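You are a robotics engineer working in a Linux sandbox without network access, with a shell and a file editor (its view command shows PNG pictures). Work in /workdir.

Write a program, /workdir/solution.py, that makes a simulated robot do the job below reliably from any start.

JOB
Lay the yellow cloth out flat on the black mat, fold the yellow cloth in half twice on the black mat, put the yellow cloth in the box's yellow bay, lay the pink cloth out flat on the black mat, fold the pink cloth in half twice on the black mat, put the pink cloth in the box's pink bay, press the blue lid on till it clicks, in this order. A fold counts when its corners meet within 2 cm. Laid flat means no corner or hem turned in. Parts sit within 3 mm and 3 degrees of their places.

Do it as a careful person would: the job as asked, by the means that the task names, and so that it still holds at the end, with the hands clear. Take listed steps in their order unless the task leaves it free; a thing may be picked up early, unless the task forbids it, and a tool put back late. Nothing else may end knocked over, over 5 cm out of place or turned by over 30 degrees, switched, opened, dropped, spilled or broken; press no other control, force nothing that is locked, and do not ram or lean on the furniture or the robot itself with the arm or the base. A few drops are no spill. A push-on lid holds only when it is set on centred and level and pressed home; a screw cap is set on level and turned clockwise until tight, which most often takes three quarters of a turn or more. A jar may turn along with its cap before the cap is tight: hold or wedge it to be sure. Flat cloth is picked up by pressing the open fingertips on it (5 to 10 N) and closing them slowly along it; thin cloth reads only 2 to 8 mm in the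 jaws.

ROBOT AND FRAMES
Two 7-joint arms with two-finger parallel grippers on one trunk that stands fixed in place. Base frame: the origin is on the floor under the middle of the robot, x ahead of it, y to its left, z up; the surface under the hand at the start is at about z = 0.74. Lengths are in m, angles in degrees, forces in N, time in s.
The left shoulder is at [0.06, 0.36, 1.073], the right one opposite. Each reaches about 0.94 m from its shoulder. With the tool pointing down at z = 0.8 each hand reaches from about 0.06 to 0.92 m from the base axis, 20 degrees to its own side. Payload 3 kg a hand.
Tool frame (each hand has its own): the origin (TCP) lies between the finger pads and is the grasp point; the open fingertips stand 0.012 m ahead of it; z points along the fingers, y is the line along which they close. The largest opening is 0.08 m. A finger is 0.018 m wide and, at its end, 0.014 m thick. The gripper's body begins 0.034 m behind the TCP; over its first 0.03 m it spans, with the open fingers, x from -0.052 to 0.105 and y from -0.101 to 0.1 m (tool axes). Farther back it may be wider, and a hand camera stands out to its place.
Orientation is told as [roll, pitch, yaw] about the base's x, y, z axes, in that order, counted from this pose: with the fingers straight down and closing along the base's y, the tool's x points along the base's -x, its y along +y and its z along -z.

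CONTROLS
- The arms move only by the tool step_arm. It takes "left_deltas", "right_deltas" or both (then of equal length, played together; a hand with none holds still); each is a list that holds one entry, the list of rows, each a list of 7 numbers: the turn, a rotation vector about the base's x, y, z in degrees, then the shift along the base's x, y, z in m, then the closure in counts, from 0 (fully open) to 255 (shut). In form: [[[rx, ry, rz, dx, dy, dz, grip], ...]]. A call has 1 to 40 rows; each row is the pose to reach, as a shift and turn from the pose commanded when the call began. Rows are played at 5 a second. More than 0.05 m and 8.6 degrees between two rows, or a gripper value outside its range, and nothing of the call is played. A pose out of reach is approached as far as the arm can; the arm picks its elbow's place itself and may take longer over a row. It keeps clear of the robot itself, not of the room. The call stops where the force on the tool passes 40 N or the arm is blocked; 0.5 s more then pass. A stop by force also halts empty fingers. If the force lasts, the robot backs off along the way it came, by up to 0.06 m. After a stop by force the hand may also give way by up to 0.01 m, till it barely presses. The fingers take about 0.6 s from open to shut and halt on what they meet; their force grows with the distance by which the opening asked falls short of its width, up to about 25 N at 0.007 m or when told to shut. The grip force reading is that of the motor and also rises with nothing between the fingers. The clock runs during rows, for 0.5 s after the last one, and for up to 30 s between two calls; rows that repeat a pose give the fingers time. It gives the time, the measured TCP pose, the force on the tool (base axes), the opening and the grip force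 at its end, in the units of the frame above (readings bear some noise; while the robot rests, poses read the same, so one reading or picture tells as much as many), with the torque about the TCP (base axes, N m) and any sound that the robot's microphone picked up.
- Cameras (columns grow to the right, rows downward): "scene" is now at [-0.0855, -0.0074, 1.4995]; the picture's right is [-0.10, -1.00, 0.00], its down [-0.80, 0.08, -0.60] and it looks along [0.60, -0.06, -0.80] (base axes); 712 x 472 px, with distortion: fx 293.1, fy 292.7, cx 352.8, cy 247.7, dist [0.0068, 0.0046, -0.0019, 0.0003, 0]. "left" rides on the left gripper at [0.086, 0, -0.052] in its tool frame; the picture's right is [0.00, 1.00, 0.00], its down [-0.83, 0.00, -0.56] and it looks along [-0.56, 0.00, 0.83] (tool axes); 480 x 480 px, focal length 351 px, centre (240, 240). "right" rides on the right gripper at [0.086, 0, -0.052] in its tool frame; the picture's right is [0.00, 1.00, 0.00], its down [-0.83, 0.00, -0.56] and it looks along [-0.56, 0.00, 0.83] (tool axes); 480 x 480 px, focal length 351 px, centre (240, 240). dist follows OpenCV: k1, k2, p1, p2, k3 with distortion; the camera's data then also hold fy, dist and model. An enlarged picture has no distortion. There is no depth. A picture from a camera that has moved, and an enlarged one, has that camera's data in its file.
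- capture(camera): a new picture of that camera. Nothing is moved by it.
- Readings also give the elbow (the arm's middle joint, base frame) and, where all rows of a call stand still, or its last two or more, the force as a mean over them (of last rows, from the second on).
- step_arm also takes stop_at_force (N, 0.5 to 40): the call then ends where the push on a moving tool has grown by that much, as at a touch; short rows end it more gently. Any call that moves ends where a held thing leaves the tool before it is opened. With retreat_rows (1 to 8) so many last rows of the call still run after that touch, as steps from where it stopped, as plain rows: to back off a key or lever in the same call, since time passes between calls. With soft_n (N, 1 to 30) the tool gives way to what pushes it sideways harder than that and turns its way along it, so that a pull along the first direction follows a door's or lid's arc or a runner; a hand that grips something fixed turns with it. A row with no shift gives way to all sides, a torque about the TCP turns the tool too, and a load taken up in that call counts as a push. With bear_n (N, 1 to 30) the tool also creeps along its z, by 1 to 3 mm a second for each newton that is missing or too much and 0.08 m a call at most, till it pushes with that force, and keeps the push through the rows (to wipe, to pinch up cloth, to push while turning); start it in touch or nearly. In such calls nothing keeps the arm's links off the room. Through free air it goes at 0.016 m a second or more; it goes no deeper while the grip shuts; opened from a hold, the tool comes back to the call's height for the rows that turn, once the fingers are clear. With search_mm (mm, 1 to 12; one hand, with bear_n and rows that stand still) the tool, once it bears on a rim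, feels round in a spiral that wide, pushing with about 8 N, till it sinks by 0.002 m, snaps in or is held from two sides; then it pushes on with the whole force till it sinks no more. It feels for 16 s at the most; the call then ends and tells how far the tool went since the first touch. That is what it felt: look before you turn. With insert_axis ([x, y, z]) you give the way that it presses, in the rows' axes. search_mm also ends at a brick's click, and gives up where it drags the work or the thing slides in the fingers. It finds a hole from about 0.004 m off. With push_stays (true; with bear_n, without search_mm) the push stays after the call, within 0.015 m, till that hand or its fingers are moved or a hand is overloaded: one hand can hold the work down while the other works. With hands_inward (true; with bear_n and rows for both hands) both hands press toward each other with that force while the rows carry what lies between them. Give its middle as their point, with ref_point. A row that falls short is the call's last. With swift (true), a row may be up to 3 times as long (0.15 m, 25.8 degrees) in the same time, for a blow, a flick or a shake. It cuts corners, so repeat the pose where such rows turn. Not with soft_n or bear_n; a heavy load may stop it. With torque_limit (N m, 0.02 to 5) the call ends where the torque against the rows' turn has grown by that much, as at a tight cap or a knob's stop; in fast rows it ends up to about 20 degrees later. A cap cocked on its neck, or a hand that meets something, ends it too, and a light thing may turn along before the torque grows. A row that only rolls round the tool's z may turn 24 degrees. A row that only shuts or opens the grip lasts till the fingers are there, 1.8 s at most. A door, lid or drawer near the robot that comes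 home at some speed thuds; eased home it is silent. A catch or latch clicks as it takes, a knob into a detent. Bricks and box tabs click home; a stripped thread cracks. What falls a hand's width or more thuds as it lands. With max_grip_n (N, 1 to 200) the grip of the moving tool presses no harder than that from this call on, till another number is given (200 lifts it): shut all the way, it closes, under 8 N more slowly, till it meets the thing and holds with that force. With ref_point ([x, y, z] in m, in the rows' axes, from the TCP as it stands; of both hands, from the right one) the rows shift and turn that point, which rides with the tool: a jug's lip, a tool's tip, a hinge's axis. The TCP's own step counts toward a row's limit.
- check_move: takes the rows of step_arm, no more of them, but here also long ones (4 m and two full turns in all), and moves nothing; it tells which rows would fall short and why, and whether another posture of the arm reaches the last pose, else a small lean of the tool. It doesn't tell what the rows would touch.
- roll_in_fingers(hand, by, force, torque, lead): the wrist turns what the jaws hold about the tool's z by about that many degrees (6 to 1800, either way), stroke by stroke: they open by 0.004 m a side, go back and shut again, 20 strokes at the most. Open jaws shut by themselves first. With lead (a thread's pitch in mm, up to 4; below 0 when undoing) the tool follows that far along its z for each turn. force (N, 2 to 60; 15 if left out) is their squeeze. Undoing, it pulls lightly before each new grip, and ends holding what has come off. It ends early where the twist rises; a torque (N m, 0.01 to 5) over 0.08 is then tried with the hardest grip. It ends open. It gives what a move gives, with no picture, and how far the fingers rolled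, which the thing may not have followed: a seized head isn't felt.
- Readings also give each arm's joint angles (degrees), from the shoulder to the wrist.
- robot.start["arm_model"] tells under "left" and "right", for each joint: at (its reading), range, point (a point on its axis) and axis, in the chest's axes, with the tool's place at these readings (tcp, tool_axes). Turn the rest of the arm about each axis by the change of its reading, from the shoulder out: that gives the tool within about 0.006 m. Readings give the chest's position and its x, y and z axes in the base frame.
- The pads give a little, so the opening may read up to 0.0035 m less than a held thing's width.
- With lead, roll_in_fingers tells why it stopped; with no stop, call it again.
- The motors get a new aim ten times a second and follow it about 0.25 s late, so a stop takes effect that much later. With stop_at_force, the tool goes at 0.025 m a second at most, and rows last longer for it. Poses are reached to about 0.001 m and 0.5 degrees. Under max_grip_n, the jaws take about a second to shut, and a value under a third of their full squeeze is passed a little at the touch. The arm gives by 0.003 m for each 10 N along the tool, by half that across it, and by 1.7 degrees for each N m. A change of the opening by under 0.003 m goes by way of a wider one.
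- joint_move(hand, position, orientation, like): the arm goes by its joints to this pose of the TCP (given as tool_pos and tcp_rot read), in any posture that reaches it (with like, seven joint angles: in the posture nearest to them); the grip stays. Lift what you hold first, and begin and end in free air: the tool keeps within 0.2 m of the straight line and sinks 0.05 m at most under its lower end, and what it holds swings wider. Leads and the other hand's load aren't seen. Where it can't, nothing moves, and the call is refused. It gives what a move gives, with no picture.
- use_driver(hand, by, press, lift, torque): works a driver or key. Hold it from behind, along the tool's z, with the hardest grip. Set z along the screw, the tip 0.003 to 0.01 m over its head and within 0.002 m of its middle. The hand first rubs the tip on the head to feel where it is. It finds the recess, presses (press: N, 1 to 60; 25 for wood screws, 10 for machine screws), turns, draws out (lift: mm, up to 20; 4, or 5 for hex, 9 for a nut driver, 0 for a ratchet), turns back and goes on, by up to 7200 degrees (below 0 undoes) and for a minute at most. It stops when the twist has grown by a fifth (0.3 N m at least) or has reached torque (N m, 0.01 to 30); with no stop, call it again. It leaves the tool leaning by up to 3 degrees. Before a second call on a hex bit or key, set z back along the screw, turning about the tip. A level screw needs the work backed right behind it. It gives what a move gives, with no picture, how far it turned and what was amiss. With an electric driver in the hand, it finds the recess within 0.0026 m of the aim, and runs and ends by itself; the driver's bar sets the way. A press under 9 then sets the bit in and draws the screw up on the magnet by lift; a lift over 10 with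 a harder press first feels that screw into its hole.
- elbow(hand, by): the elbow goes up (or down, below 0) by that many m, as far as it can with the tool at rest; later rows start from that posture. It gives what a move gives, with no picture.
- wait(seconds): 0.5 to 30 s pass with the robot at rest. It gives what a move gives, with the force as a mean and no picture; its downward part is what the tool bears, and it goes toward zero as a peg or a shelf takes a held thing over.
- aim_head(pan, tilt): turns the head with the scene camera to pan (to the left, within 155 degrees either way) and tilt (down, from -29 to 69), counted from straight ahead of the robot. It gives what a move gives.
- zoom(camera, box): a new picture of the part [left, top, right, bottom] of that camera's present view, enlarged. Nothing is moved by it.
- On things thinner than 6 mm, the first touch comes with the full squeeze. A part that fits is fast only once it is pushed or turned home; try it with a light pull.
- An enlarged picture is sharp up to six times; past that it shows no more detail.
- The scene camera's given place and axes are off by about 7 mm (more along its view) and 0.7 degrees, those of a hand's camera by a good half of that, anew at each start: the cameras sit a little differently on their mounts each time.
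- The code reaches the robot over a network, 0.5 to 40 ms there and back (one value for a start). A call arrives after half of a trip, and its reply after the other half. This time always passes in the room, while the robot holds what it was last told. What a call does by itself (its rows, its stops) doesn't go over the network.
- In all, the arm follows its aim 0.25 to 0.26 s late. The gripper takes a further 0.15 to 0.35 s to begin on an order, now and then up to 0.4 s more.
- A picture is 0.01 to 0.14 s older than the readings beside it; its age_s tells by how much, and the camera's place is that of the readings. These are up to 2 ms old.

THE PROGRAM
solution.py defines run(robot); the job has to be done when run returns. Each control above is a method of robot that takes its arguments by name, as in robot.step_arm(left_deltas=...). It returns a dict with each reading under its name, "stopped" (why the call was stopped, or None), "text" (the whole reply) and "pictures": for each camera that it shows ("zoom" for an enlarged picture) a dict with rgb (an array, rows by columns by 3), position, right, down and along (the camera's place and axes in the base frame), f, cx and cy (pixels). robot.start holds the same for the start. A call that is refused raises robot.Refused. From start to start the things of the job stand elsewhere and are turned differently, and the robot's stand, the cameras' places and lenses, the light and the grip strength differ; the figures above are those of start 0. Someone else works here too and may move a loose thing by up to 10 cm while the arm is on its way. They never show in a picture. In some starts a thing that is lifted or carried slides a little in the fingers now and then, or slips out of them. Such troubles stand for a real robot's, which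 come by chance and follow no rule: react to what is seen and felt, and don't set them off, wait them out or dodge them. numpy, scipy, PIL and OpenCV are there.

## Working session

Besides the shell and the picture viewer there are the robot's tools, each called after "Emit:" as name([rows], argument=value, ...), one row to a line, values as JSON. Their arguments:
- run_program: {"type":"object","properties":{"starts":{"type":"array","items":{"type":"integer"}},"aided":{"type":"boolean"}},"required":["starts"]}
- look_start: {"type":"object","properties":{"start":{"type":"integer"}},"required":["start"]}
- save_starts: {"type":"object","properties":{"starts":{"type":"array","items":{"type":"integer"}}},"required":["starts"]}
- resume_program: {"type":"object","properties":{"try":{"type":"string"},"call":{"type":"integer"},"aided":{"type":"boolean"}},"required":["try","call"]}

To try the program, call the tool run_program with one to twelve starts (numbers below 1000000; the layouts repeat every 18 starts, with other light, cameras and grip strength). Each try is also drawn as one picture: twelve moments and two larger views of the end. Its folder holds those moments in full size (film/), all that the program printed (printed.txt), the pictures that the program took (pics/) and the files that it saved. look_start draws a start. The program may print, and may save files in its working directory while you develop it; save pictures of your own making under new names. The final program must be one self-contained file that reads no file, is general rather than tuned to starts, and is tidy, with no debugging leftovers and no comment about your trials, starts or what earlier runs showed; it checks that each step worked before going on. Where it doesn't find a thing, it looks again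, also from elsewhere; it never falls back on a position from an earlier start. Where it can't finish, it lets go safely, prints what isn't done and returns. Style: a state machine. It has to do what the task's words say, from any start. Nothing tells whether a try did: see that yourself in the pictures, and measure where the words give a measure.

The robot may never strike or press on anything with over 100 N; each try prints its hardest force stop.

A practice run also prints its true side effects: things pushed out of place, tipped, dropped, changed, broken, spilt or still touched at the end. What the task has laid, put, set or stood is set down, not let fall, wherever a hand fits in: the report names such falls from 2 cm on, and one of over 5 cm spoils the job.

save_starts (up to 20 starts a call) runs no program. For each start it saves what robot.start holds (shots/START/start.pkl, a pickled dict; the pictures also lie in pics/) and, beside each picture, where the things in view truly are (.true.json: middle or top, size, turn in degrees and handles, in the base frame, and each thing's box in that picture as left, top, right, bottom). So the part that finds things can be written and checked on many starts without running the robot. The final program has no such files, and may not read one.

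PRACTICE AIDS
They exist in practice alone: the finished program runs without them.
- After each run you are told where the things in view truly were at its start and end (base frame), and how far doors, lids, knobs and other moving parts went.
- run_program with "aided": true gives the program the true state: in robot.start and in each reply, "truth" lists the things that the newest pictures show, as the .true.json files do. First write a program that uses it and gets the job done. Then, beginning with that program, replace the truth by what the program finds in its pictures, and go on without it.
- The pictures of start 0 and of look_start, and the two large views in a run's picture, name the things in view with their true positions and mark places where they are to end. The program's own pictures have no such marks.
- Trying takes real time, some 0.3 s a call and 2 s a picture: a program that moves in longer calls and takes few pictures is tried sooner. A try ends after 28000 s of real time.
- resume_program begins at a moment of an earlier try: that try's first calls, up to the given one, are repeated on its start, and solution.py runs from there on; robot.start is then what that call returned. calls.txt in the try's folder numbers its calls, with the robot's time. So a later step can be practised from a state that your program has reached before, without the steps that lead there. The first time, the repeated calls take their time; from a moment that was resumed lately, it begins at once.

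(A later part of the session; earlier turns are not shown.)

```bash
cd /workdir/dev; cat p2_cloth.py p6_judge.py
```

```text
# ---------------------------------------------------------------- seeing a cloth

WEAVE_PERIOD = 0.0033
PINCH_GAP = 0.038
STRADDLE_GAP = 0.056


def cloth_mask(view, colour, cell):
    """The cloth in a picture whose pixels are `cell` wide; thin marks of its colour are left out."""
    mask = colour_mask(view.rgb, colour)
    cores = blobs(opened(mask, max(2, round(0.011 / cell))))
    if not cores:
        return None
    chroma = np.ptp(cv2.GaussianBlur(view.rgb, (3, 3), 0), axis=2)
    reach = max(2, round(0.002 / cell))
    rim = cv2.erode(mask.astype(np.uint8), disc(reach)) == 0
    mask &= ~(rim & (chroma < 0.45 * cv2.dilate(chroma, disc(reach))))
    return max(blobs(opened(mask, 1), cores[0].sum() // 2) or cores, key=lambda blob: (blob & cores[0]).sum())


def spot_cloth(view, colour):
    """Roughly where a cloth lies, or None."""
    grid = Grid((0.55, 0.05), 0.6, 0.003)
    found = blobs(opened(colour_mask(view.from_above(grid, TABLE_Z + 0.012), colour), 4), 400)
    return grid.cells(found[0]).mean(0) if found else None


def outline(mask, grid, spacing=0.001):
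    """The mask's outer edge as evenly spaced points, anticlockwise seen from above."""
    edge = max(cv2.findContours(mask.astype(np.uint8), cv2.RETR_EXTERNAL, cv2.CHAIN_APPROX_NONE)[0], key=len)
    points = ndimage.gaussian_filter1d(grid.xy(edge[:, 0]), 1.0, axis=0, mode="wrap")
    if cross(points, np.roll(points, -1, 0)).sum() < 0:
        points = points[::-1]
    points = np.vstack([points, points[:1]])
    length = np.concatenate([[0], np.cumsum(np.linalg.norm(np.diff(points, axis=0), axis=1))])
    at = np.arange(0, length[-1], spacing)
    return np.column_stack([np.interp(at, length, points[:, k]) for k in range(2)])


def inner_angles(points, arm):
    """The angle inside an anticlockwise outline at each point, between chords `arm` points long."""
    ahead, behind = np.roll(points, -arm, 0) - points, np.roll(points, arm, 0) - points
    return np.degrees(np.arctan2(cross(ahead, behind), (ahead * behind).sum(1))) % 360


def fit_line(points):
    """Middle, direction (from first to last point) and scatter of the best line through the points."""
    middle = points.mean(0)
    _, spread, axes = np.linalg.svd(points - middle, full_matrices=False)
    return middle, axes[0] * np.sign(axes[0] @ (points[-1] - points[0])), spread[1] / math.sqrt(len(points))


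def weave_field(grey, core, cell):
    """The threads' direction at every second pixel of a map, as a complex number of four times its heading."""
    mean = cv2.GaussianBlur(grey * core, (0, 0), 3) / (cv2.GaussianBlur(core, (0, 0), 3) + 1e-6)
    fine = np.clip(grey - mean, -0.06, 0.06) * core
    x = np.arange(-16, 17) * cell
    bell = np.exp(-0.5 * (x / 0.003) ** 2)
    total, moment = 1e-12, 0.0
    for angle in np.radians(np.arange(0, 180, 15)):
        down, right = (bell * np.exp(2j * np.pi * x * c / WEAVE_PERIOD) for c in (np.cos(angle), np.sin(angle)))
        rr, ii, ri, ir = (cv2.sepFilter2D(fine, -1, a, b)[::2, ::2] for a, b in (
            (right.real, down.real), (right.imag, down.imag), (right.real, down.imag), (right.imag, down.real)))
        power = cv2.GaussianBlur((rr - ii) ** 2 + (ri + ir) ** 2, (0, 0), 3) ** 2
        total, moment = total + power, moment - power * np.exp(4j * angle)
    return moment / total


class Rim:
    """The cloth's outline in one view. Hems run with the weave and stay bright; folds are shaded."""

    HEIGHT = 0.005

    def __init__(self, view, mask, grid):
        z = MAT_Z + self.HEIGHT
        self.view = view
        self.inside = view.from_above(grid, z, mask) > 127
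        self.grey = np.log(view.from_above(grid, z).astype(np.float32).sum(2) + 10)
        self.depth = cv2.distanceTransform(self.inside.astype(np.uint8), cv2.DIST_L2, 3) * grid.cell
        self.field = weave_field(self.grey, (self.depth > 0.0013).astype(np.float32), grid.cell)
        self.points = outline(self.inside, grid)
        self.sharpness = inner_angles(self.points, 5)
        tangent = np.roll(self.points, -6, 0) - np.roll(self.points, 6, 0)
        self.course = np.arctan2(tangent[:, 1], tangent[:, 0])
        inward = np.column_stack([-np.sin(self.course), np.cos(self.course)])
        at = np.clip(grid.pixels(self.points + 0.005 * inward), 0, grid.size - 1).astype(int) // 2
        self.weave = self.field[at[:, 1], at[:, 0]]
        deep, shallow = (np.mean([grid.read(self.grey, self.points + d * inward) for d in depths], 0)
                         for depths in ((0.006, 0.007, 0.008, 0.009), (0.0013, 0.0018, 0.0023)))
        self.shade = np.clip((ndimage.gaussian_filter1d(deep - shallow, 3, mode="wrap") - 0.02) / 0.08, 0, 1)

    def index_of(self, tip):
        seen = self.view.raised(tip.xy, MAT_Z + tip.height, MAT_Z + self.HEIGHT)
        return int(np.argmin(np.linalg.norm(self.points - seen, axis=1) * 12000 + self.sharpness))

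    def agreement(self, part, course):
        """1 where the weave runs along the course, -1 where it runs on the bias."""
        return float((self.weave[part] * np.exp(-4j * course)).real.mean())

    def corner_signs(self, tip):
        """Angle and bluntness of a tip, and the lesser agreement and greater shade of its two edges."""
        k = self.index_of(tip)
        arms = [(k + sense * np.arange(26)) % len(self.points) for sense in (1, -1)]
        ahead, behind = (heading(fit_line(self.points[arm[2:]])[1]) for arm in arms)
        (first, u, _), (second, v, _) = (fit_line(self.points[arm[3:13]]) for arm in arms)
        bluntness = 0.005
        if abs(cross(u, v)) > 0.2:
            meeting = first + u * cross(second - first, v) / cross(u, v)
            bluntness = min(np.linalg.norm(self.points - meeting, axis=1).min(), bluntness)
        agreement = min(self.agreement(arm[6:], math.radians(c)) for arm, c in zip(arms, (ahead, behind)))
        return (behind - ahead) % 360, bluntness, agreement, max(self.shade[arm[9:]].mean() for arm in arms)

    def edge_signs(self, a, b):
        """Length, agreement with the weave, shade and bulge of the outline from tip a anticlockwise to tip b."""
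        first, last = self.index_of(a), self.index_of(b)
        part = (first + np.arange(max((last - first) % len(self.points), 40))) % len(self.points)
        chord = unit(b.xy - a.xy)
        bulge = np.abs(cross(chord, self.points[part] - self.points[first])).max()
        length = np.linalg.norm(np.diff(self.points[np.append(part[::20], last)], axis=0), axis=1).sum()
        part = part[15:-15]
        return (length, self.agreement(part, math.radians(heading(chord))), self.agreement(part, self.course[part]),
                self.shade[part].mean(), bulge)


class Tip:
    """A point where the cloth's outline juts out: a real corner, or merely the end of a fold."""

    def __init__(self, xy, height):
        self.xy, self.height = xy, height
        self.out = None
        self.belief = 0.0


class Ear:
    """A corner that is turned in: where it belongs, how far short it falls, and the ways its two hems run."""

    def __init__(self, corner, depth, wavier, straighter):
        self.corner, self.depth, self.hems = corner, depth, (wavier, straighter)
        self.out = -unit(wavier + straighter)


class Grip:
    """A place to pinch: the fingertips either press on the cloth or stand on both sides of it."""

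    def __init__(self, xy, yaw=0.0, cost=0.0, pressed=True):
        self.xy, self.yaw, self.cost, self.pressed = xy, yaw, cost, pressed
        self.gap = PINCH_GAP if pressed else STRADDLE_GAP


class Sight:
    """A cloth as two views from different places show it."""

    def __init__(self, views, colour):
        self.views, self.colour = views, colour
        self.masks, seen = [], []
        for view in views:
            mask = cloth_mask(view, colour, (view.eye[2] - MAT_Z) / view.focal[0])
            self.masks.append(mask.astype(np.uint8) * 255)
            seen.append(view.on_plane(np.argwhere(mask)[::50, ::-1], MAT_Z))
        low, high = np.vstack(seen).min(0), np.vstack(seen).max(0)
        self.grid = Grid((low + high) / 2, min(max(high - low) / 2, 0.35) + 0.02, 0.0005)
        self.cover = np.any([self.slice(self.grid, h) for h in (0.001, 0.004, 0.008, 0.012, 0.017, 0.023)], 0)
        self.footprint = self.slice(self.grid, 0.002)
        self.area = self.footprint.sum() * self.grid.cell ** 2
        self.cells = self.grid.cells(self.cover)[::7]
        self.centre = self.cells.mean(0)

    def slice(self, grid, height):
        """Where both views allow cloth at this height over the mat."""
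        first, second = (v.from_above(grid, MAT_Z + height, m) > 127 for v, m in zip(self.views, self.masks))
        return first & second

    def clutter(self):
        """Points on the other coloured things that lie near the cloth."""
        grid = Grid(self.centre, 0.26, 0.004)
        foreign = True
        for view, mask in zip(self.views, self.masks):
            rgb = view.from_above(grid, MAT_Z + 0.005)
            coloured = np.ptp(rgb, axis=2) > np.maximum(0.28 * rgb.max(2), 30)
            foreign = foreign & coloured & (view.from_above(grid, MAT_Z + 0.005, mask) == 0)
        return grid.cells(opened(foreign, 3))

    def locate(self, view, xy):
        """The tip that one view shows at xy, at the height where it best fits the other view."""
        heights = np.arange(0.0, 0.05, 0.0007)
        places = [view.raised(xy, MAT_Z + Rim.HEIGHT, MAT_Z + height) for height in heights]
        misfits = []
        for place, height in zip(places, heights):
            grid = Grid(place, 0.007, 0.0005)
            first, second = (v.from_above(grid, MAT_Z + height, m) for v, m in zip(self.views, self.masks))
            misfits.append(cv2.absdiff(first, second).mean() / 255 + 0.5 * height)
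        best = int(np.argmin(misfits))
        return Tip(places[best], heights[best])

    def rims(self):
        return [Rim(view, mask, self.grid) for view, mask in zip(self.views, self.masks)]

    def tips(self):
        found = []
        for rim in self.rims:
            fine = (rim.sharpness + inner_angles(rim.points, 14)) / 2
            for angles, apart in ((fine, 0.015), (inner_angles(rim.points, 30), 0.03)):
                peaks = (angles == ndimage.minimum_filter1d(angles, 21, mode="wrap")) & (angles < 150)
                found += [(apart, angles[k], rim.view, rim.points[k]) for k in np.flatnonzero(peaks)]
        tips = []
        for apart, _, view, xy in sorted(found, key=lambda f: f[:2]):
            tip = self.locate(view, xy)
            near = self.cells[np.linalg.norm(self.cells - tip.xy, axis=1) < 0.03]
            if len(near) and all(dist(tip.xy, other.xy) > apart for other in tips):
                tip.out = unit(tip.xy - near.mean(0))
                tip.belief = corner_belief(*np.mean([rim.corner_signs(tip) for rim in self.rims], 0))
                tips.append(tip)
        return tips

    def grip_at(self, tip, yaw):
        """The best place near a tip for a hand with this yaw, or None."""
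        along, across = np.meshgrid(*[np.arange(-100, 101) * 0.001] * 2)
        points = tip.xy + along[..., None] * direction(yaw) + across[..., None] * direction(yaw + 90)
        cloth = self.grid.read(self.cover, points).astype(np.float32)
        reach = np.hypot(along, across)

        def under_fingers(gap, grow):
            share = cv2.blur(cloth, (19 + 2 * grow, 15 + 2 * grow))
            return [np.roll(share, sense * round(gap * 500 + 7), 0) for sense in (1, -1)]

        support = np.minimum(*under_fingers(PINCH_GAP, 0))
        pressing = np.where(support > 0.55, reach / 0.03 + 0.4 - 1.2 * np.minimum(support, 0.75), 9.0)
        between = cv2.blur(cloth, (19, round(STRADDLE_GAP * 1000))) * STRADDLE_GAP
        free = (np.maximum(*under_fingers(STRADDLE_GAP, 2)) < 0.01) & (between > 0.009)
        offset = np.linalg.norm(points - tip.xy + 0.02 * tip.out, axis=2)
        straddling = np.where(free, 0.6 + offset / 0.012 + abs(cross(direction(yaw), tip.out)), 9.0)
        costs = np.minimum(pressing, straddling)
        best = np.unravel_index(np.argmin(costs), costs.shape)
        if costs[best] > 1.6:
            return None
        return Grip(points[best], yaw, float(costs[best]), bool(pressing[best] <= straddling[best]))

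    def rectangle(self):
        return Rectangle.around(self.edge)

    def edge(self):
        return outline(self.footprint, self.grid)

    def corners_by(self, yaw):
        """The tips at the outline's corners, anticlockwise from the far left of one who faces `yaw`."""
        return [min(self.tips, key=lambda tip: dist(tip.xy, c)) for c in Rectangle.around(self.edge, yaw).corners()]

    def edge_toward(self, place, course):
        """Where a line from a place on the cloth meets its outline."""
        offsets = self.edge - place
        return self.edge[np.argmin(np.abs(cross(course, offsets)) + (offsets @ course < 0))]

    def side_middles(self, yaw):
        """The middles of the outline's left and right side, for one who faces `yaw`."""
        corners = [tip.xy for tip in self.corners_by(yaw)]
        sides = [((a + b) / 2, -perp(unit(b - a))) for a, b in (corners[:2], corners[2:])]
        return [self.edge_toward(middle - 0.04 * out, out) for middle, out in sides]

    def worst_corner(self):
        """The corner of a nearly square outline that falls shortest of where its two hems would meet."""
        frame, ears = self.rectangle, []
        for signs in itertools.product((1, -1), (1, -1)):
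            inset = frame.size / 2 - frame.local(self.edge) * signs
            hems = [self.edge[(inset[:, k] < 0.035) & (np.abs(inset[:, 1 - k] - 0.11) < 0.06)] for k in range(2)]
            if min(map(len, hems)) > 50:
                (first, u, _), (second, v, _) = sorted(map(fit_line, hems), key=lambda line: -line[2])
                corner = first + u * cross(second - first, v) / cross(u, v)
                ears.append(Ear(corner, nearest(corner[None], self.edge), unit(first - corner), unit(second - corner)))
        return max(ears, key=lambda ear: ear.depth, default=None)

    def flanks(self):
        """The middles of the outline's two long sides, as tips."""
        frame = self.rectangle
        tips = []
        for out in frame.axes[np.argmin(frame.size)] * [[1], [-1]]:
            tips.append(Tip(self.edge_toward(self.centre, out), 0.0))
            tips[-1].out = out
        return tips

    def edges(self):
        """Pairs of tips, anticlockwise, each with how much it looks like a whole hem."""
        for a, b in itertools.permutations(self.tips, 2):
            if 0.11 < dist(a.xy, b.xy) < 0.3:
                signs = np.mean([rim.edge_signs(a, b) for rim in self.rims], 0)
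                yield hem_belief(*signs) * (0.6 + 0.4 * a.belief) * (0.6 + 0.4 * b.belief), a, b


def corner_belief(angle, bluntness, agreement, shade):
    score = 0.5 - max(abs(angle - 90) - 8, 0) / 12 - (bluntness - 0.001) / 0.0007 + 2.5 * agreement - 2.0 * shade
    return 1 / (1 + math.exp(-score))


def hem_belief(length, along_chord, along_rim, shade, bulge):
    return float(np.interp(length, [0.10, 0.15, 0.23, 0.275, 0.32], [0.2, 0.55, 1.0, 1.0, 0.0])
                 * np.interp(0.6 * along_chord + 0.4 * along_rim, [-0.5, 0.0, 0.8], [0.0, 0.3, 1.0])
                 * (1 - 0.5 * shade) * np.interp(bulge, [0.02, 0.07], [1.0, 0.0]))


# ---------------------------------------------------------------- judging a cloth and choosing the next move

def side_lengths(corners):
    return np.linalg.norm(corners - np.roll(corners, 1, 0), axis=1)


def lies_on(mat, sight):
    return mat.outside(sight.edge).max() < -0.002


def is_flat(sight):
    """Whether the cloth shows as a whole square with four real corners."""
    if sight.area < 0.055:
        return False
    tips = sight.corners_by(0)
    corners = np.array([tip.xy for tip in tips])
    sides = side_lengths(corners)
    stray = np.min([np.abs(cross(unit(corners[k] - corners[k - 1]), sight.edge - corners[k])) for k in range(4)], 0)
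    skew = abs(dist(corners[0], corners[2]) - dist(corners[1], corners[3]))
    trace("   flat? stray, sides, skew", stray.max(), sides, skew, np.array([t.belief for t in tips]).round(2))  # DEV
    return (stray.max() < 0.007 and np.ptp(sides) < 0.01 and sides.min() > 0.24 and skew < 0.015
            and min(tip.belief for tip in tips) > 0.3)


def is_strip(sight):
    """Whether the outline is that of a cloth folded once, corner on corner."""
    width, length = sorted(sight.rectangle.size)
    return 0.118 < width < 0.137 and 0.245 < length < 0.27 and sight.area > 0.9 * width * length


def is_packet(sight):
    """Whether the outline is that of a cloth folded twice, corner on corner."""
    size = sight.rectangle.size
    return 0.12 < size.min() and size.max() < 0.14 and sight.area > 0.92 * size.prod()


def choose_slide(table, sight):
    """The slide that promises to smooth the cloth most, or None."""
    options = []
    for belief, a, b in sight.edges():
        plan = belief > 0.4 and dist(a.xy, b.xy) > 0.22 and table.plan_slide(sight, a, b)
        if plan:
            first, last = (np.mean([poses[h][:2] for h in HANDS], 0) for poses in plan)
            shortfall = CLOTH_SIZE - sight.area / dist(a.xy, b.xy)
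            options.append((belief + 8 * dist(first, last) + 10 * shortfall - abs(plan[0]["left"][5] + 90) / 200, plan))
    return max(options, key=lambda option: option[0])[1] if options else None


def turned_corner(sight):
    """The one corner that keeps the cloth from lying flat, or None."""
    ear = sight.worst_corner() if sight.area > 0.061 else None
    return ear if ear and 0.006 < ear.depth < 0.032 else None


def is_roll(sight):
    """Whether the cloth lies pleated or rolled along its weave, with no hem free to take."""
    width, length = sorted(sight.rectangle.size)
    return width < 0.125 and 0.2 < length < 0.3 and all(belief < 0.7 for belief, _, _ in sight.edges())


def choose_spread(table, sight, tried):
    """The two tips most likely to be the ends of one hem, as (pair, way), or None."""
    options = [(belief, a, b) for belief, a, b in sight.edges() if dist(a.xy, b.xy) > 0.125]
    options += [(np.interp(dist(a.xy, b.xy), [0.24, 0.32], [0.15, 0.3]), a, b)
                for a, b in itertools.combinations(sight.tips, 2) if dist(a.xy, b.xy) > 0.24]
    options = [(value * (0.35 if was_tried(a, tried) and was_tried(b, tried) else 1.0), a, b) for value, a, b in options]
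    best, chosen = 0.0, None
    for value, a, b in sorted(options, key=lambda option: -option[0])[:6]:
        plan = value >= max(best, 0.15) and table.plan_spread(sight, a, b)
        if plan and value * (1.1 - 0.07 * plan[0]) > best:
            best, chosen = value * (1.1 - 0.07 * plan[0]), plan[1:]
    return chosen


def choose_drag(table, sight, tips, tried):
    """The tip most likely to be a corner, as (hand, grip, tip), or None."""
    def promise(tip):
        return tip.belief + 2 * dist(tip.xy, sight.centre) - 0.7 * was_tried(tip, tried)

    for tip in sorted(tips, key=promise, reverse=True):
        plan = table.plan_drag(sight, tip)
        if plan:
            return (*plan, tip)
    return None


def was_tried(tip, places):
    return any(dist(tip.xy, place) < 0.055 for place in places)
```

```bash
cd /workdir/dev; cat p3_box.py p4_plan.py
```

```text
# ---------------------------------------------------------------- seeing the box and the lid

BAY_PLACE = {"yellow": -0.0875, "pink": 0.0875}
RIM_SIZE = (0.346, 0.172)
BAY_SIZE = 0.167
FRAME_SIZE = 0.146
PLATE_Z = 0.749
HOME_PLATE_Z = 0.783
LID_SIGHT_Z = 0.765


def bay_of(box, colour):
    return Rectangle(box.at([BAY_PLACE[colour], 0.0]), box.yaw, (BAY_SIZE, BAY_SIZE))


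def spot_box(view):
    """Roughly where the yellow and the pink frame on the box's floor are, or None."""
    grid, stencil = Grid((0.55, -0.15), 0.55, 0.004), Grid((0, 0), 0.202, 0.004)
    rgb = view.from_above(grid, FLOOR_Z)
    masks = {colour: colour_mask(rgb, colour, 0.6).astype(np.float32) for colour in BAY_PLACE}
    best, found = 0.4, None
    for yaw in range(-180, 180, 5):
        scores = []
        for colour, mask in masks.items():
            beyond = bay_of(Rectangle((0, 0), yaw, BOX_SIZE), colour).outside(stencil.points) + (BAY_SIZE - FRAME_SIZE) / 2
            frame, wall = (beyond < 0) & (beyond > -0.014), (beyond > 0.004) & (beyond < 0.02)
            scores.append(cv2.filter2D(mask, -1, (frame / frame.sum() - wall / wall.sum()).astype(np.float32)))
        score = np.sqrt(np.prod(np.maximum(scores, 0), 0))
        if score.max() > best:
            best, found = score.max(), Rectangle(grid.cells(score == score.max())[0], yaw, BOX_SIZE)
    trace("spot", float(best))  # DEV
    return found


def spot_lid(view):
    """Roughly where the deep blue lid lies, or None."""
    grid = Grid((0.55, -0.25), 0.55, 0.003)
    hsv = cv2.cvtColor(cv2.GaussianBlur(view.from_above(grid, LID_SIGHT_Z), (5, 5), 0), cv2.COLOR_RGB2HSV_FULL)
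    hue = hsv[..., 0] * 360.0 / 256
    for least in (210, 207, 213, 204, 216, 200, 220):
        for blob in blobs(opened(closed((hue > least) & (hue < 245) & (hsv[..., 1] > 60), 1), 5), 4500):
            lid = Rectangle.around(grid.cells(blob))
            if lid.size[0] < lid.size[1]:
                lid = Rectangle(lid.centre, wrap(lid.yaw + 90, 180), lid.size[::-1])
            if np.abs(lid.size - BOX_SIZE).max() < 0.04:
                return Rectangle(lid.centre, lid.yaw, BOX_SIZE)
    return None


def still_there(view, lid):
    """Whether a close view shows the lid's long sides and its far end where they were."""
    (length, width), offsets = np.array(BOX_SIZE) / 2, np.linspace(-0.016, 0.016, 65)
    sides = [[(x, sense * (width + d)) for d in offsets] for sense in (1, -1) for x in (0.09, 0.11, 0.13)]
    end = [[(length + d, y) for d in offsets] for y in (-0.04, 0.0, 0.04)]
    points = on_plate(lid, sides + end)
    steps = end_of_blue(view.sample(points[..., :2], points[..., 2]).astype(float))
    errors = np.where(steps.max(1) > 0.08, np.abs(offsets[steps.argmax(1)]), 1.0)
    trace("lies_at", steps.max(1), offsets[steps.argmax(1)]); trace("save", "hover", dict(whole=view))  # DEV
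    return np.median(errors.reshape(3, 3), axis=1).max() < 0.009


def lies_in_bay(view, bay, colour):
    """Whether a view from above shows a cloth that fills its bay's frame and keeps within the bay's walls."""
    grid = Grid(bay.centre, 0.16, 0.001)
    beyond = bay.outside(grid.points)
    low, high = (colour_mask(view.from_above(grid, z), colour) for z in (FLOOR_Z + 0.006, RIM_Z))
    cloth = [blob for blob in blobs(opened(high, 2), 400) if (blob & (beyond < 0)).any()]
    trace("bay", low[beyond < -0.028].mean(), [beyond[blob].max() for blob in cloth])  # DEV
    return low[beyond < -0.028].mean() > 0.8 and all(beyond[blob].max() < 0.003 for blob in cloth)


def bright_line(profiles):
    grey = ndimage.gaussian_filter1d(np.log(profiles.sum(2) + 10), 3.0, axis=1)
    return grey - np.maximum(np.roll(grey, 16, 1), np.roll(grey, -16, 1))


def end_of_blue(profiles):
    blueness = np.log(profiles[..., 2] + 10) - np.log(profiles[..., :2].mean(2) + 10)
    return -8 * ndimage.gaussian_filter1d(blueness, 3.0, axis=1, order=1)


def on_plate(p, local):
    """Points on a flat thing at the pose p, from their places along its length and its width."""
    return p[:3] + np.asarray(local, float) @ (tool_axes(p) @ TOOL_DOWN)[:, :2].T


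def fit_plate(view, p, size, strength, reaches, level):
    """The pose near p of a rectangle on whose sides `strength` peaks, or None if too little of it shows.

    Three sides do for a rectangle that is known to be level.
    """
    normals = np.array([[1, 0], [0, 1], [-1, 0], [0, -1]])
    for reach in reaches:
        offsets = np.arange(-reach - 0.005, reach + 0.005, 0.00025)
        rays, sides = [], []
        for side, out in enumerate(normals):
            along = np.linspace(-0.44, 0.44, 24) * size[1 - side % 2]
            local = out * (size[side % 2] / 2 + offsets)[None, :, None] + perp(out) * along[:, None, None]
            rows = [on_plate(p, local + perp(out) * s) for s in (0.0, -0.002, 0.002)]
            profiles = np.mean([view.sample(r[..., :2], r[..., 2]) for r in rows], 0)
            for row, peaks in zip(rows[0][:, 20:-20], strength(profiles)[:, 20:-20]):
                if peaks.max() > 0.02:
                    rays.append(row[np.argmax(peaks)] - view.eye)
                    sides.append(side)
        rays, sides = np.reshape(rays, (-1, 3)), np.array(sides, int)

        def misfit(q):
            axes = tool_axes(q) @ TOOL_DOWN
            eye, ways = (view.eye - q[:3]) @ axes, rays @ axes
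            local = eye[:2] - ways[:, :2] * eye[2] / ways[:, 2:]
            beyond = (local * normals[sides]).sum(1) - np.take(size, sides % 2) / 2
            return np.append(beyond / 0.0005, q[3:5] * (10 if level else 0.1))

        for loss in ("soft_l1", "cauchy"):
            p = optimize.least_squares(misfit, p, loss=loss, x_scale=[0.001] * 3 + [0.3] * 3).x
    fitting = np.bincount(sides[np.abs(misfit(p)[:-2]) < 2], minlength=4)
    trace("outline", p, fitting)  # DEV
    return p if sorted(fitting)[1 if level else 0] >= 8 else None


def measure_box(view, guess):
    rim = fit_plate(view, pose(guess.centre, RIM_Z, guess.yaw), RIM_SIZE, bright_line, (0.014, 0.004), level=True)
    return None if rim is None else Rectangle(view.raised(rim[:2], rim[2], RIM_Z), rim[5], BOX_SIZE)


def measure_lid(view, guess):
    """The pose of the lid's top; it may lean on the box."""
    edge = fit_plate(view, pose(guess.centre, LID_SIGHT_Z, wrap(guess.yaw, 180)), BOX_SIZE, end_of_blue, (0.03, 0.004),
                     level=False)
    if edge is None:
        return None
    leaning = np.linalg.norm(edge[3:5]) > 3
    return pose(edge, edge[2] + 0.003, edge[5], edge[4] * leaning, edge[3] * leaning)


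# ---------------------------------------------------------------- where the hands can go

PINCH_Z = MAT_Z + TIP
FULL_STRETCH = 0.712
OWN_SIDE = 0.22
TRAIL = 0.26
SLIDE_LEAN = 15
TRAILER = 0.08
STOW_HEIGHTS = ((-0.22, 0.015), (-0.17, 0.035), (-0.12, 0.07), (-0.06, 0.07), (-0.015, 0.06), (0.022, 0.045), (0.04, 0.028))
BODY = np.array([[x, y, -0.045] for x in (-0.05, 0.0, 0.032) for y in np.linspace(-0.098, 0.098, 15)]
                + [[x, y, -0.045] for x in np.linspace(0.04, 0.105, 5) for y in (-0.018, 0.018)])


def leaned(p, toward, degrees):
    """The pose with its fingers tipped toward a level direction, about the tool point."""
    lean = Rotation.from_rotvec(np.array([toward[1], -toward[0], 0.0]) * degrees, degrees=True)
    angles = (lean * Rotation.from_euler("xyz", p[3:], degrees=True)).as_euler("xyz", degrees=True)
    return np.array([*p[:3], angles[0], angles[1], wrap(angles[2], about=p[5])])


def trailing(xy, yaw, forward, lean):
    """A pose on the mat whose fingers trail behind the hand, so that they slide forward without digging in."""
    return leaned(pose(xy, PINCH_Z + 0.014 * math.sin(math.radians(lean)), yaw), -forward, lean)


def above(p, height):
    return p + [0, 0, height, 0, 0, 0]


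def drawn_back(p, distance):
    """The pose, moved back along its fingers."""
    return np.array([*placed(p, [0, 0, -distance]), *p[3:]])


def within_reach(hand, p):
    """The pose, tipped outward as far as the arm needs to get there."""
    outward = unit(p[:2] - SHOULDER[hand][:2])
    for degrees in range(0, 40, 3):
        tipped = leaned(p, outward, degrees)
        if stretch_of_arm(hand, tipped) < FULL_STRETCH - 0.015:
            break
    return tipped


def can_reach(hand, p):
    turn = SIDE[hand] * (p[5] - heading(p[:2] - SHOULDER[hand][:2]))
    return -195 < turn < 105 and 0.24 < stretch_of_arm(hand, p) < FULL_STRETCH


def vantage(hand, eye, target, yaw=0.0):
    """The pose that aims the hand's camera at a target from `eye`, or from as near to there as the arm gets."""
    back = np.append(unit(SHOULDER[hand][:2] - eye[:2]), 0.0)
    for distance in np.arange(0, 0.3, 0.01):
        p = aimed(eye + back * distance, target, yaw)
        if stretch_of_arm(hand, p) < FULL_STRETCH - 0.015:
            break
    return p


def placed(p, points):
    """Points given in the tool's frame, in the base frame."""
    return p[:3] + np.asarray(points) @ tool_axes(p).T


def nearest(a, b):
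    return float(np.linalg.norm(a[:, None] - b[None], axis=2).min())


def hands_clear(poses):
    """Whether the two grippers, wrists and forearms stay apart at these poses."""
    def forearm(hand):
        wrist = placed(poses[hand], [0, 0, -0.2])[:2]
        return wrist + np.linspace(0, 0.3, 12)[:, None] * unit(SHOULDER[hand][:2] - wrist)

    return (nearest(*(placed(poses[h], BODY)[:, :2] for h in HANDS)) > 0.014
            and nearest(*map(forearm, HANDS)) > 0.15)


def stages_clear(stages, count=6):
    """Whether both hands can pass from each stage (a pose for each hand) to the next."""
    return all(hands_clear({h: a[h] + (b[h] - a[h]) * share for h in HANDS})
               for a, b in zip(stages, stages[1:]) for share in np.linspace(0, 1, count + 1)[1:])


def ways_of(stages):
    return {h: [stage[h] for stage in stages] for h in stages[0]}


def parked(hand):
    return pose((0.45, SIDE[hand] * 0.48), 1.08)


def route(now, goals):
    """Stages that take the hands to their goals without their meeting."""
    def spaced(poses, gap):
        line = unit(poses["left"][:2] - poses["right"][:2])
        return {h: within_reach(h, pose(p[:2] + SIDE[h] * gap * unit(line + [0, 1]), max(p[2], 0.9), p[5]))
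                for h, p in poses.items()}

    for stages in ([], [spaced(goals, 0.06)], [spaced(now, 0.06)], [spaced(now, 0.07), spaced(goals, 0.07)]):
        if stages_clear([now, *stages, goals], 10):
            return [*stages, goals]
    return [spaced(now, 0.14), spaced(goals, 0.14), goals]


class Pair:
    """Both hands holding a cloth between them; each is turned by its own angle from facing the other."""

    def __init__(self, grips):
        line = grips["left"].xy - grips["right"].xy
        self.grips = grips
        self.centre = (grips["left"].xy + grips["right"].xy) / 2
        self.yaw = wrap(heading(line) - 90)
        self.span = float(np.linalg.norm(line))
        self.turns = {h: 0.0 for h in HANDS}

    def at(self, centre, yaw, height):
        """The hands' poses with their middle at `centre` and their fingertips so high over the mat."""
        poses = {}
        for h in HANDS:
            out = SIDE[h] * direction(yaw + 90)
            p = pose(centre + out * self.span / 2, PINCH_Z + height, yaw - SIDE[h] * 90 + self.turns[h])
            poses[h] = within_reach(h, p) if height > 0 else p
        return poses

    def pinches(self):
        return self.at(self.centre, self.yaw, 0.0)

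    def swing(self, centre, yaw, heights):
        """Stages that carry the cloth from where it was pinched to a new place and heading."""
        count = max(2, math.ceil(abs(yaw - self.yaw) / 20))
        return [self.at(self.centre + (centre - self.centre) * k, self.yaw + (yaw - self.yaw) * k,
                        np.interp(k, [0, 0.5], heights)) for k in np.linspace(0, 1, count + 1)]


class Table:
    """What stands on the table, and the moves that it leaves room for."""

    def __init__(self, mat, box):
        self.mat, self.box = mat, box
        self.clutter = np.zeros((0, 2))

    def has_room(self, hand, p, gap):
        """Whether the hand reaches this low pose and keeps off the box and other things."""
        half = gap / 2 + 0.028
        fingers = placed(p, [[x, y, 0] for x in (-0.012, 0.012) for y in np.linspace(-half, half, 5)])[:, :2]
        body = placed(p, BODY + [0, 0, 0.011])
        low = body[body[:, 2] < RIM_Z + 0.005, :2]
        return (can_reach(hand, p) and self.box.outside(np.vstack([fingers, low])).min() > 0.008
                and (not len(self.clutter) or nearest(fingers, self.clutter) > 0.004))

    def suits(self, poses):
        """Whether both hands, shut, have room at these low poses."""
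        return hands_clear(poses) and all(self.has_room(h, poses[h], 0.0) for h in HANDS)

    def plan_trail(self, hand, yaw, out):
        """Where one hand, which holds a tip that points `out`, trails the cloth across the mat: (cost, hang, laid)."""
        options = []
        for course, shift in itertools.product((50, 230, 130, 310), (0.0, 0.025, 0.05)):
            way = direction(course)
            middle = self.mat.centre + shift * unit(SHOULDER[hand][:2] - self.mat.centre)
            last_yaw = wrap(yaw + course - heading(out), about=-SIDE[hand] * 45)
            laid = pose(middle + 0.135 * way, PINCH_Z + 0.006, last_yaw)
            hang = within_reach(hand, pose(middle - 0.225 * way, 1.09, last_yaw))
            if (self.has_room(hand, laid, OPEN / 2) and can_reach(hand, hang)
                    and all(SIDE[hand] * p[1] > -OWN_SIDE for p in (hang, laid))):
                options.append((shift * 5 + 0.3 * (course % 180 > 90) + abs(last_yaw - yaw) / 600, hang, laid))
        return min(options, key=lambda option: option[0], default=None)

    def plan_drag(self, sight, tip):
        """The hand and the grip with which to lift the cloth by a tip."""
        options = []
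        for hand, swerve, flip in itertools.product(HANDS, (0, -25, 25, -50, 50), (0, 180)):
            yaw = wrap(heading(tip.out) + flip + swerve, about=-SIDE[hand] * 45)
            grip = SIDE[hand] * tip.xy[1] > -OWN_SIDE and sight.grip_at(tip, yaw)
            if grip and self.has_room(hand, pose(grip.xy, PINCH_Z, yaw), grip.gap):
                trail = self.plan_trail(hand, yaw, tip.out)
                if trail:
                    options.append((grip.cost + trail[0] + abs(yaw) / 600, hand, grip))
        return min(options, key=lambda option: option[0])[1:] if options else None

    def landing_for(self, pair, way):
        """Where the pair ends when it trails the cloth along the mat, toward (-1) or away from (1) the robot."""
        left = max(pair.span - 0.24, 0.0) / 2
        for lead in np.arange(0.12 if pair.span < 0.25 else 0.05, 0.03, -0.015):
            end = self.mat.at([way * lead, left])
            if all(self.has_room(h, p, PINCH_GAP) for h, p in
                   pair.at(end + way * direction(self.mat.yaw) * 0.012, self.mat.yaw, 0.0).items()):
                return end
        return None

    def plan_slide(self, sight, a, b):
        """Both hands press on the corners a and b and draw the cloth along: (first poses, last poses), or None."""
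        along = unit(b.xy - a.xy)
        forward = -perp(along)
        spots = [a.xy + 0.015 * along - 0.02 * forward, b.xy - 0.015 * along - 0.02 * forward]
        course = wrap(self.mat.yaw, 90, heading(forward))
        middle = (spots[0] + spots[1]) / 2
        ahead, aside = direction(course), direction(course + 90)
        room = CLOTH_SIZE / 2 - 0.008 - (middle - self.mat.centre) @ ahead
        lengths = np.arange(np.clip(room, 0.03, 0.1), 0.015, -0.01)
        for lean, length in sorted(itertools.product((SLIDE_LEAN, 8, 0), lengths), key=lambda c: -c[0] - 400 * c[1]):
            drift = np.clip((self.mat.centre - middle) @ aside, -length / 3, length / 3)
            turn = np.clip(course - heading(forward), -length * 200, length * 200)
            reach = direction(heading(along) + turn) * (dist(*spots) / 2 + 0.003)
            ends = [middle + ahead * length + aside * drift + sense * reach for sense in (-1, 1)]
            for order in ((0, 1), (1, 0)):
                yaw = wrap(heading(spots[order[0]] - spots[order[1]]) - 90)
                first, last = ({h: trailing(places[k], yaw + turned - SIDE[h] * 90, forward, lean)
                                for h, k in zip(HANDS, order)} for places, turned in ((spots, 0), (ends, turn)))
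                if abs(yaw) < 100 and self.suits(first) and self.suits(last):
                    return first, last
        return None

    def plan_stroke(self, ear, along, inward):
        """One hand holds a hem down while the other strokes it out over the ear: (first poses, last poses), or None."""
        pin = ear.corner + 0.225 * along + 0.015 * inward
        start, end = (ear.corner + a * along + b * inward for a, b in ((0.05, 0.015), (-0.004, 0.009)))
        for lean, (stroker, holder) in itertools.product((SLIDE_LEAN, 8, 0), (HANDS, HANDS[::-1])):
            yaw = wrap(heading(-SIDE[stroker] * along) - 90)
            first, last = ({stroker: trailing(place, yaw - SIDE[stroker] * 90, -along, lean),
                            holder: pose(pin, PINCH_Z, yaw - SIDE[holder] * 90)} for place in (start, end))
            if abs(yaw) < 100 and self.suits(first) and self.suits(last):
                return first, last
        return None

    def plan_parting(self, place, axis, shift, gap):
        """The hand and pose with which the shut fingers press on a place and part along an axis, or None."""
        options = []
        for hand, flip in itertools.product(HANDS, (90, -90)):
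            p = pose(place, PINCH_Z + 0.002, wrap(heading(axis) + flip, about=-SIDE[hand] * 45))
            if SIDE[hand] * place[1] > -OWN_SIDE and self.has_room(hand, p + [*shift, 0, 0, 0, 0], gap):
                options.append((dist(place, SHOULDER[hand][:2]) + abs(p[5]) / 300, hand, p))
        return min(options, key=lambda option: option[0])[1:] if options else None

    def plan_spread(self, sight, a, b):
        """Both hands lift the cloth by two tips and lay it down stretched: (cost, pair, way)."""
        best = None
        for tips in (dict(zip(HANDS, (a, b))), dict(zip(HANDS, (b, a)))):
            yaw = wrap(heading(tips["left"].xy - tips["right"].xy) - 90)
            if abs(yaw) > 100:
                continue
            way = 1.0 if direction(yaw) @ (a.xy - sight.centre) > 0 else -1.0
            choices = {h: [] for h in HANDS}
            for h, turn in itertools.product(HANDS, (0, -20, 20, -40, 40, -65, 65, -90, 90)):
                grip_yaw = yaw - SIDE[h] * 90 + turn
                grip = sight.grip_at(tips[h], grip_yaw)
                if grip and self.has_room(h, pose(grip.xy, PINCH_Z, grip_yaw), grip.gap):
                    choices[h].append((grip.cost + math.sqrt(abs(turn) / 120), grip))
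            for left, right in sorted(itertools.product(*choices.values()), key=lambda c: c[0][0] + c[1][0]):
                cost = left[0] + right[0] + abs(yaw) / 100
                if best and cost >= best[0]:
                    break
                pair = Pair({"left": left[1], "right": right[1]})
                pair.turns = {h: pair.grips[h].yaw - pair.yaw + SIDE[h] * 90 for h in HANDS}
                end = self.landing_for(pair, way) if hands_clear(pair.pinches()) else None
                if end is not None:
                    hang = end - TRAIL * way * direction(self.mat.yaw)
                    stages = pair.swing(hang, self.mat.yaw, (0.1, 0.27))
                    if stages_clear(stages, 1) and all(can_reach(h, s[h]) for s in stages for h in HANDS):
                        best = (cost, pair, way)
        return best

    def plan_stow(self, held, out, colour):
        """Poses that tow a packet, held by its side that faces `out`, squarely over the box's wall into its bay."""
        bay, course = bay_of(self.box, colour), -self.box.axes[1]
        course = course * np.sign(course @ (bay.centre - self.mat.centre))
        tail, facing, poses = held[:2] - TRAILER * out, heading(out), []
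        while not poses or along < STOW_HEIGHTS[-1][0]:
            target = bay.centre + course * ((tail - bay.centre) @ course + 0.045)
            swerve = wrap(heading(target - tail) - facing)
            facing += np.clip(swerve, -8, 8)
            tail = tail + direction(facing) * np.interp(abs(swerve), [8, 30], [0.015, 0.003])
            place = tail + TRAILER * direction(facing)
            along = (place - bay.centre) @ course
            place = place - course * max(along - STOW_HEIGHTS[-1][0], 0.0)
            poses.append(pose(place, FLOOR_Z + TIP + np.interp(along, *zip(*STOW_HEIGHTS)), held[5] + facing - heading(out)))
        return poses + [poses[-1] + [*(0.003 * course), -0.016, 0, 0, 0]]
```

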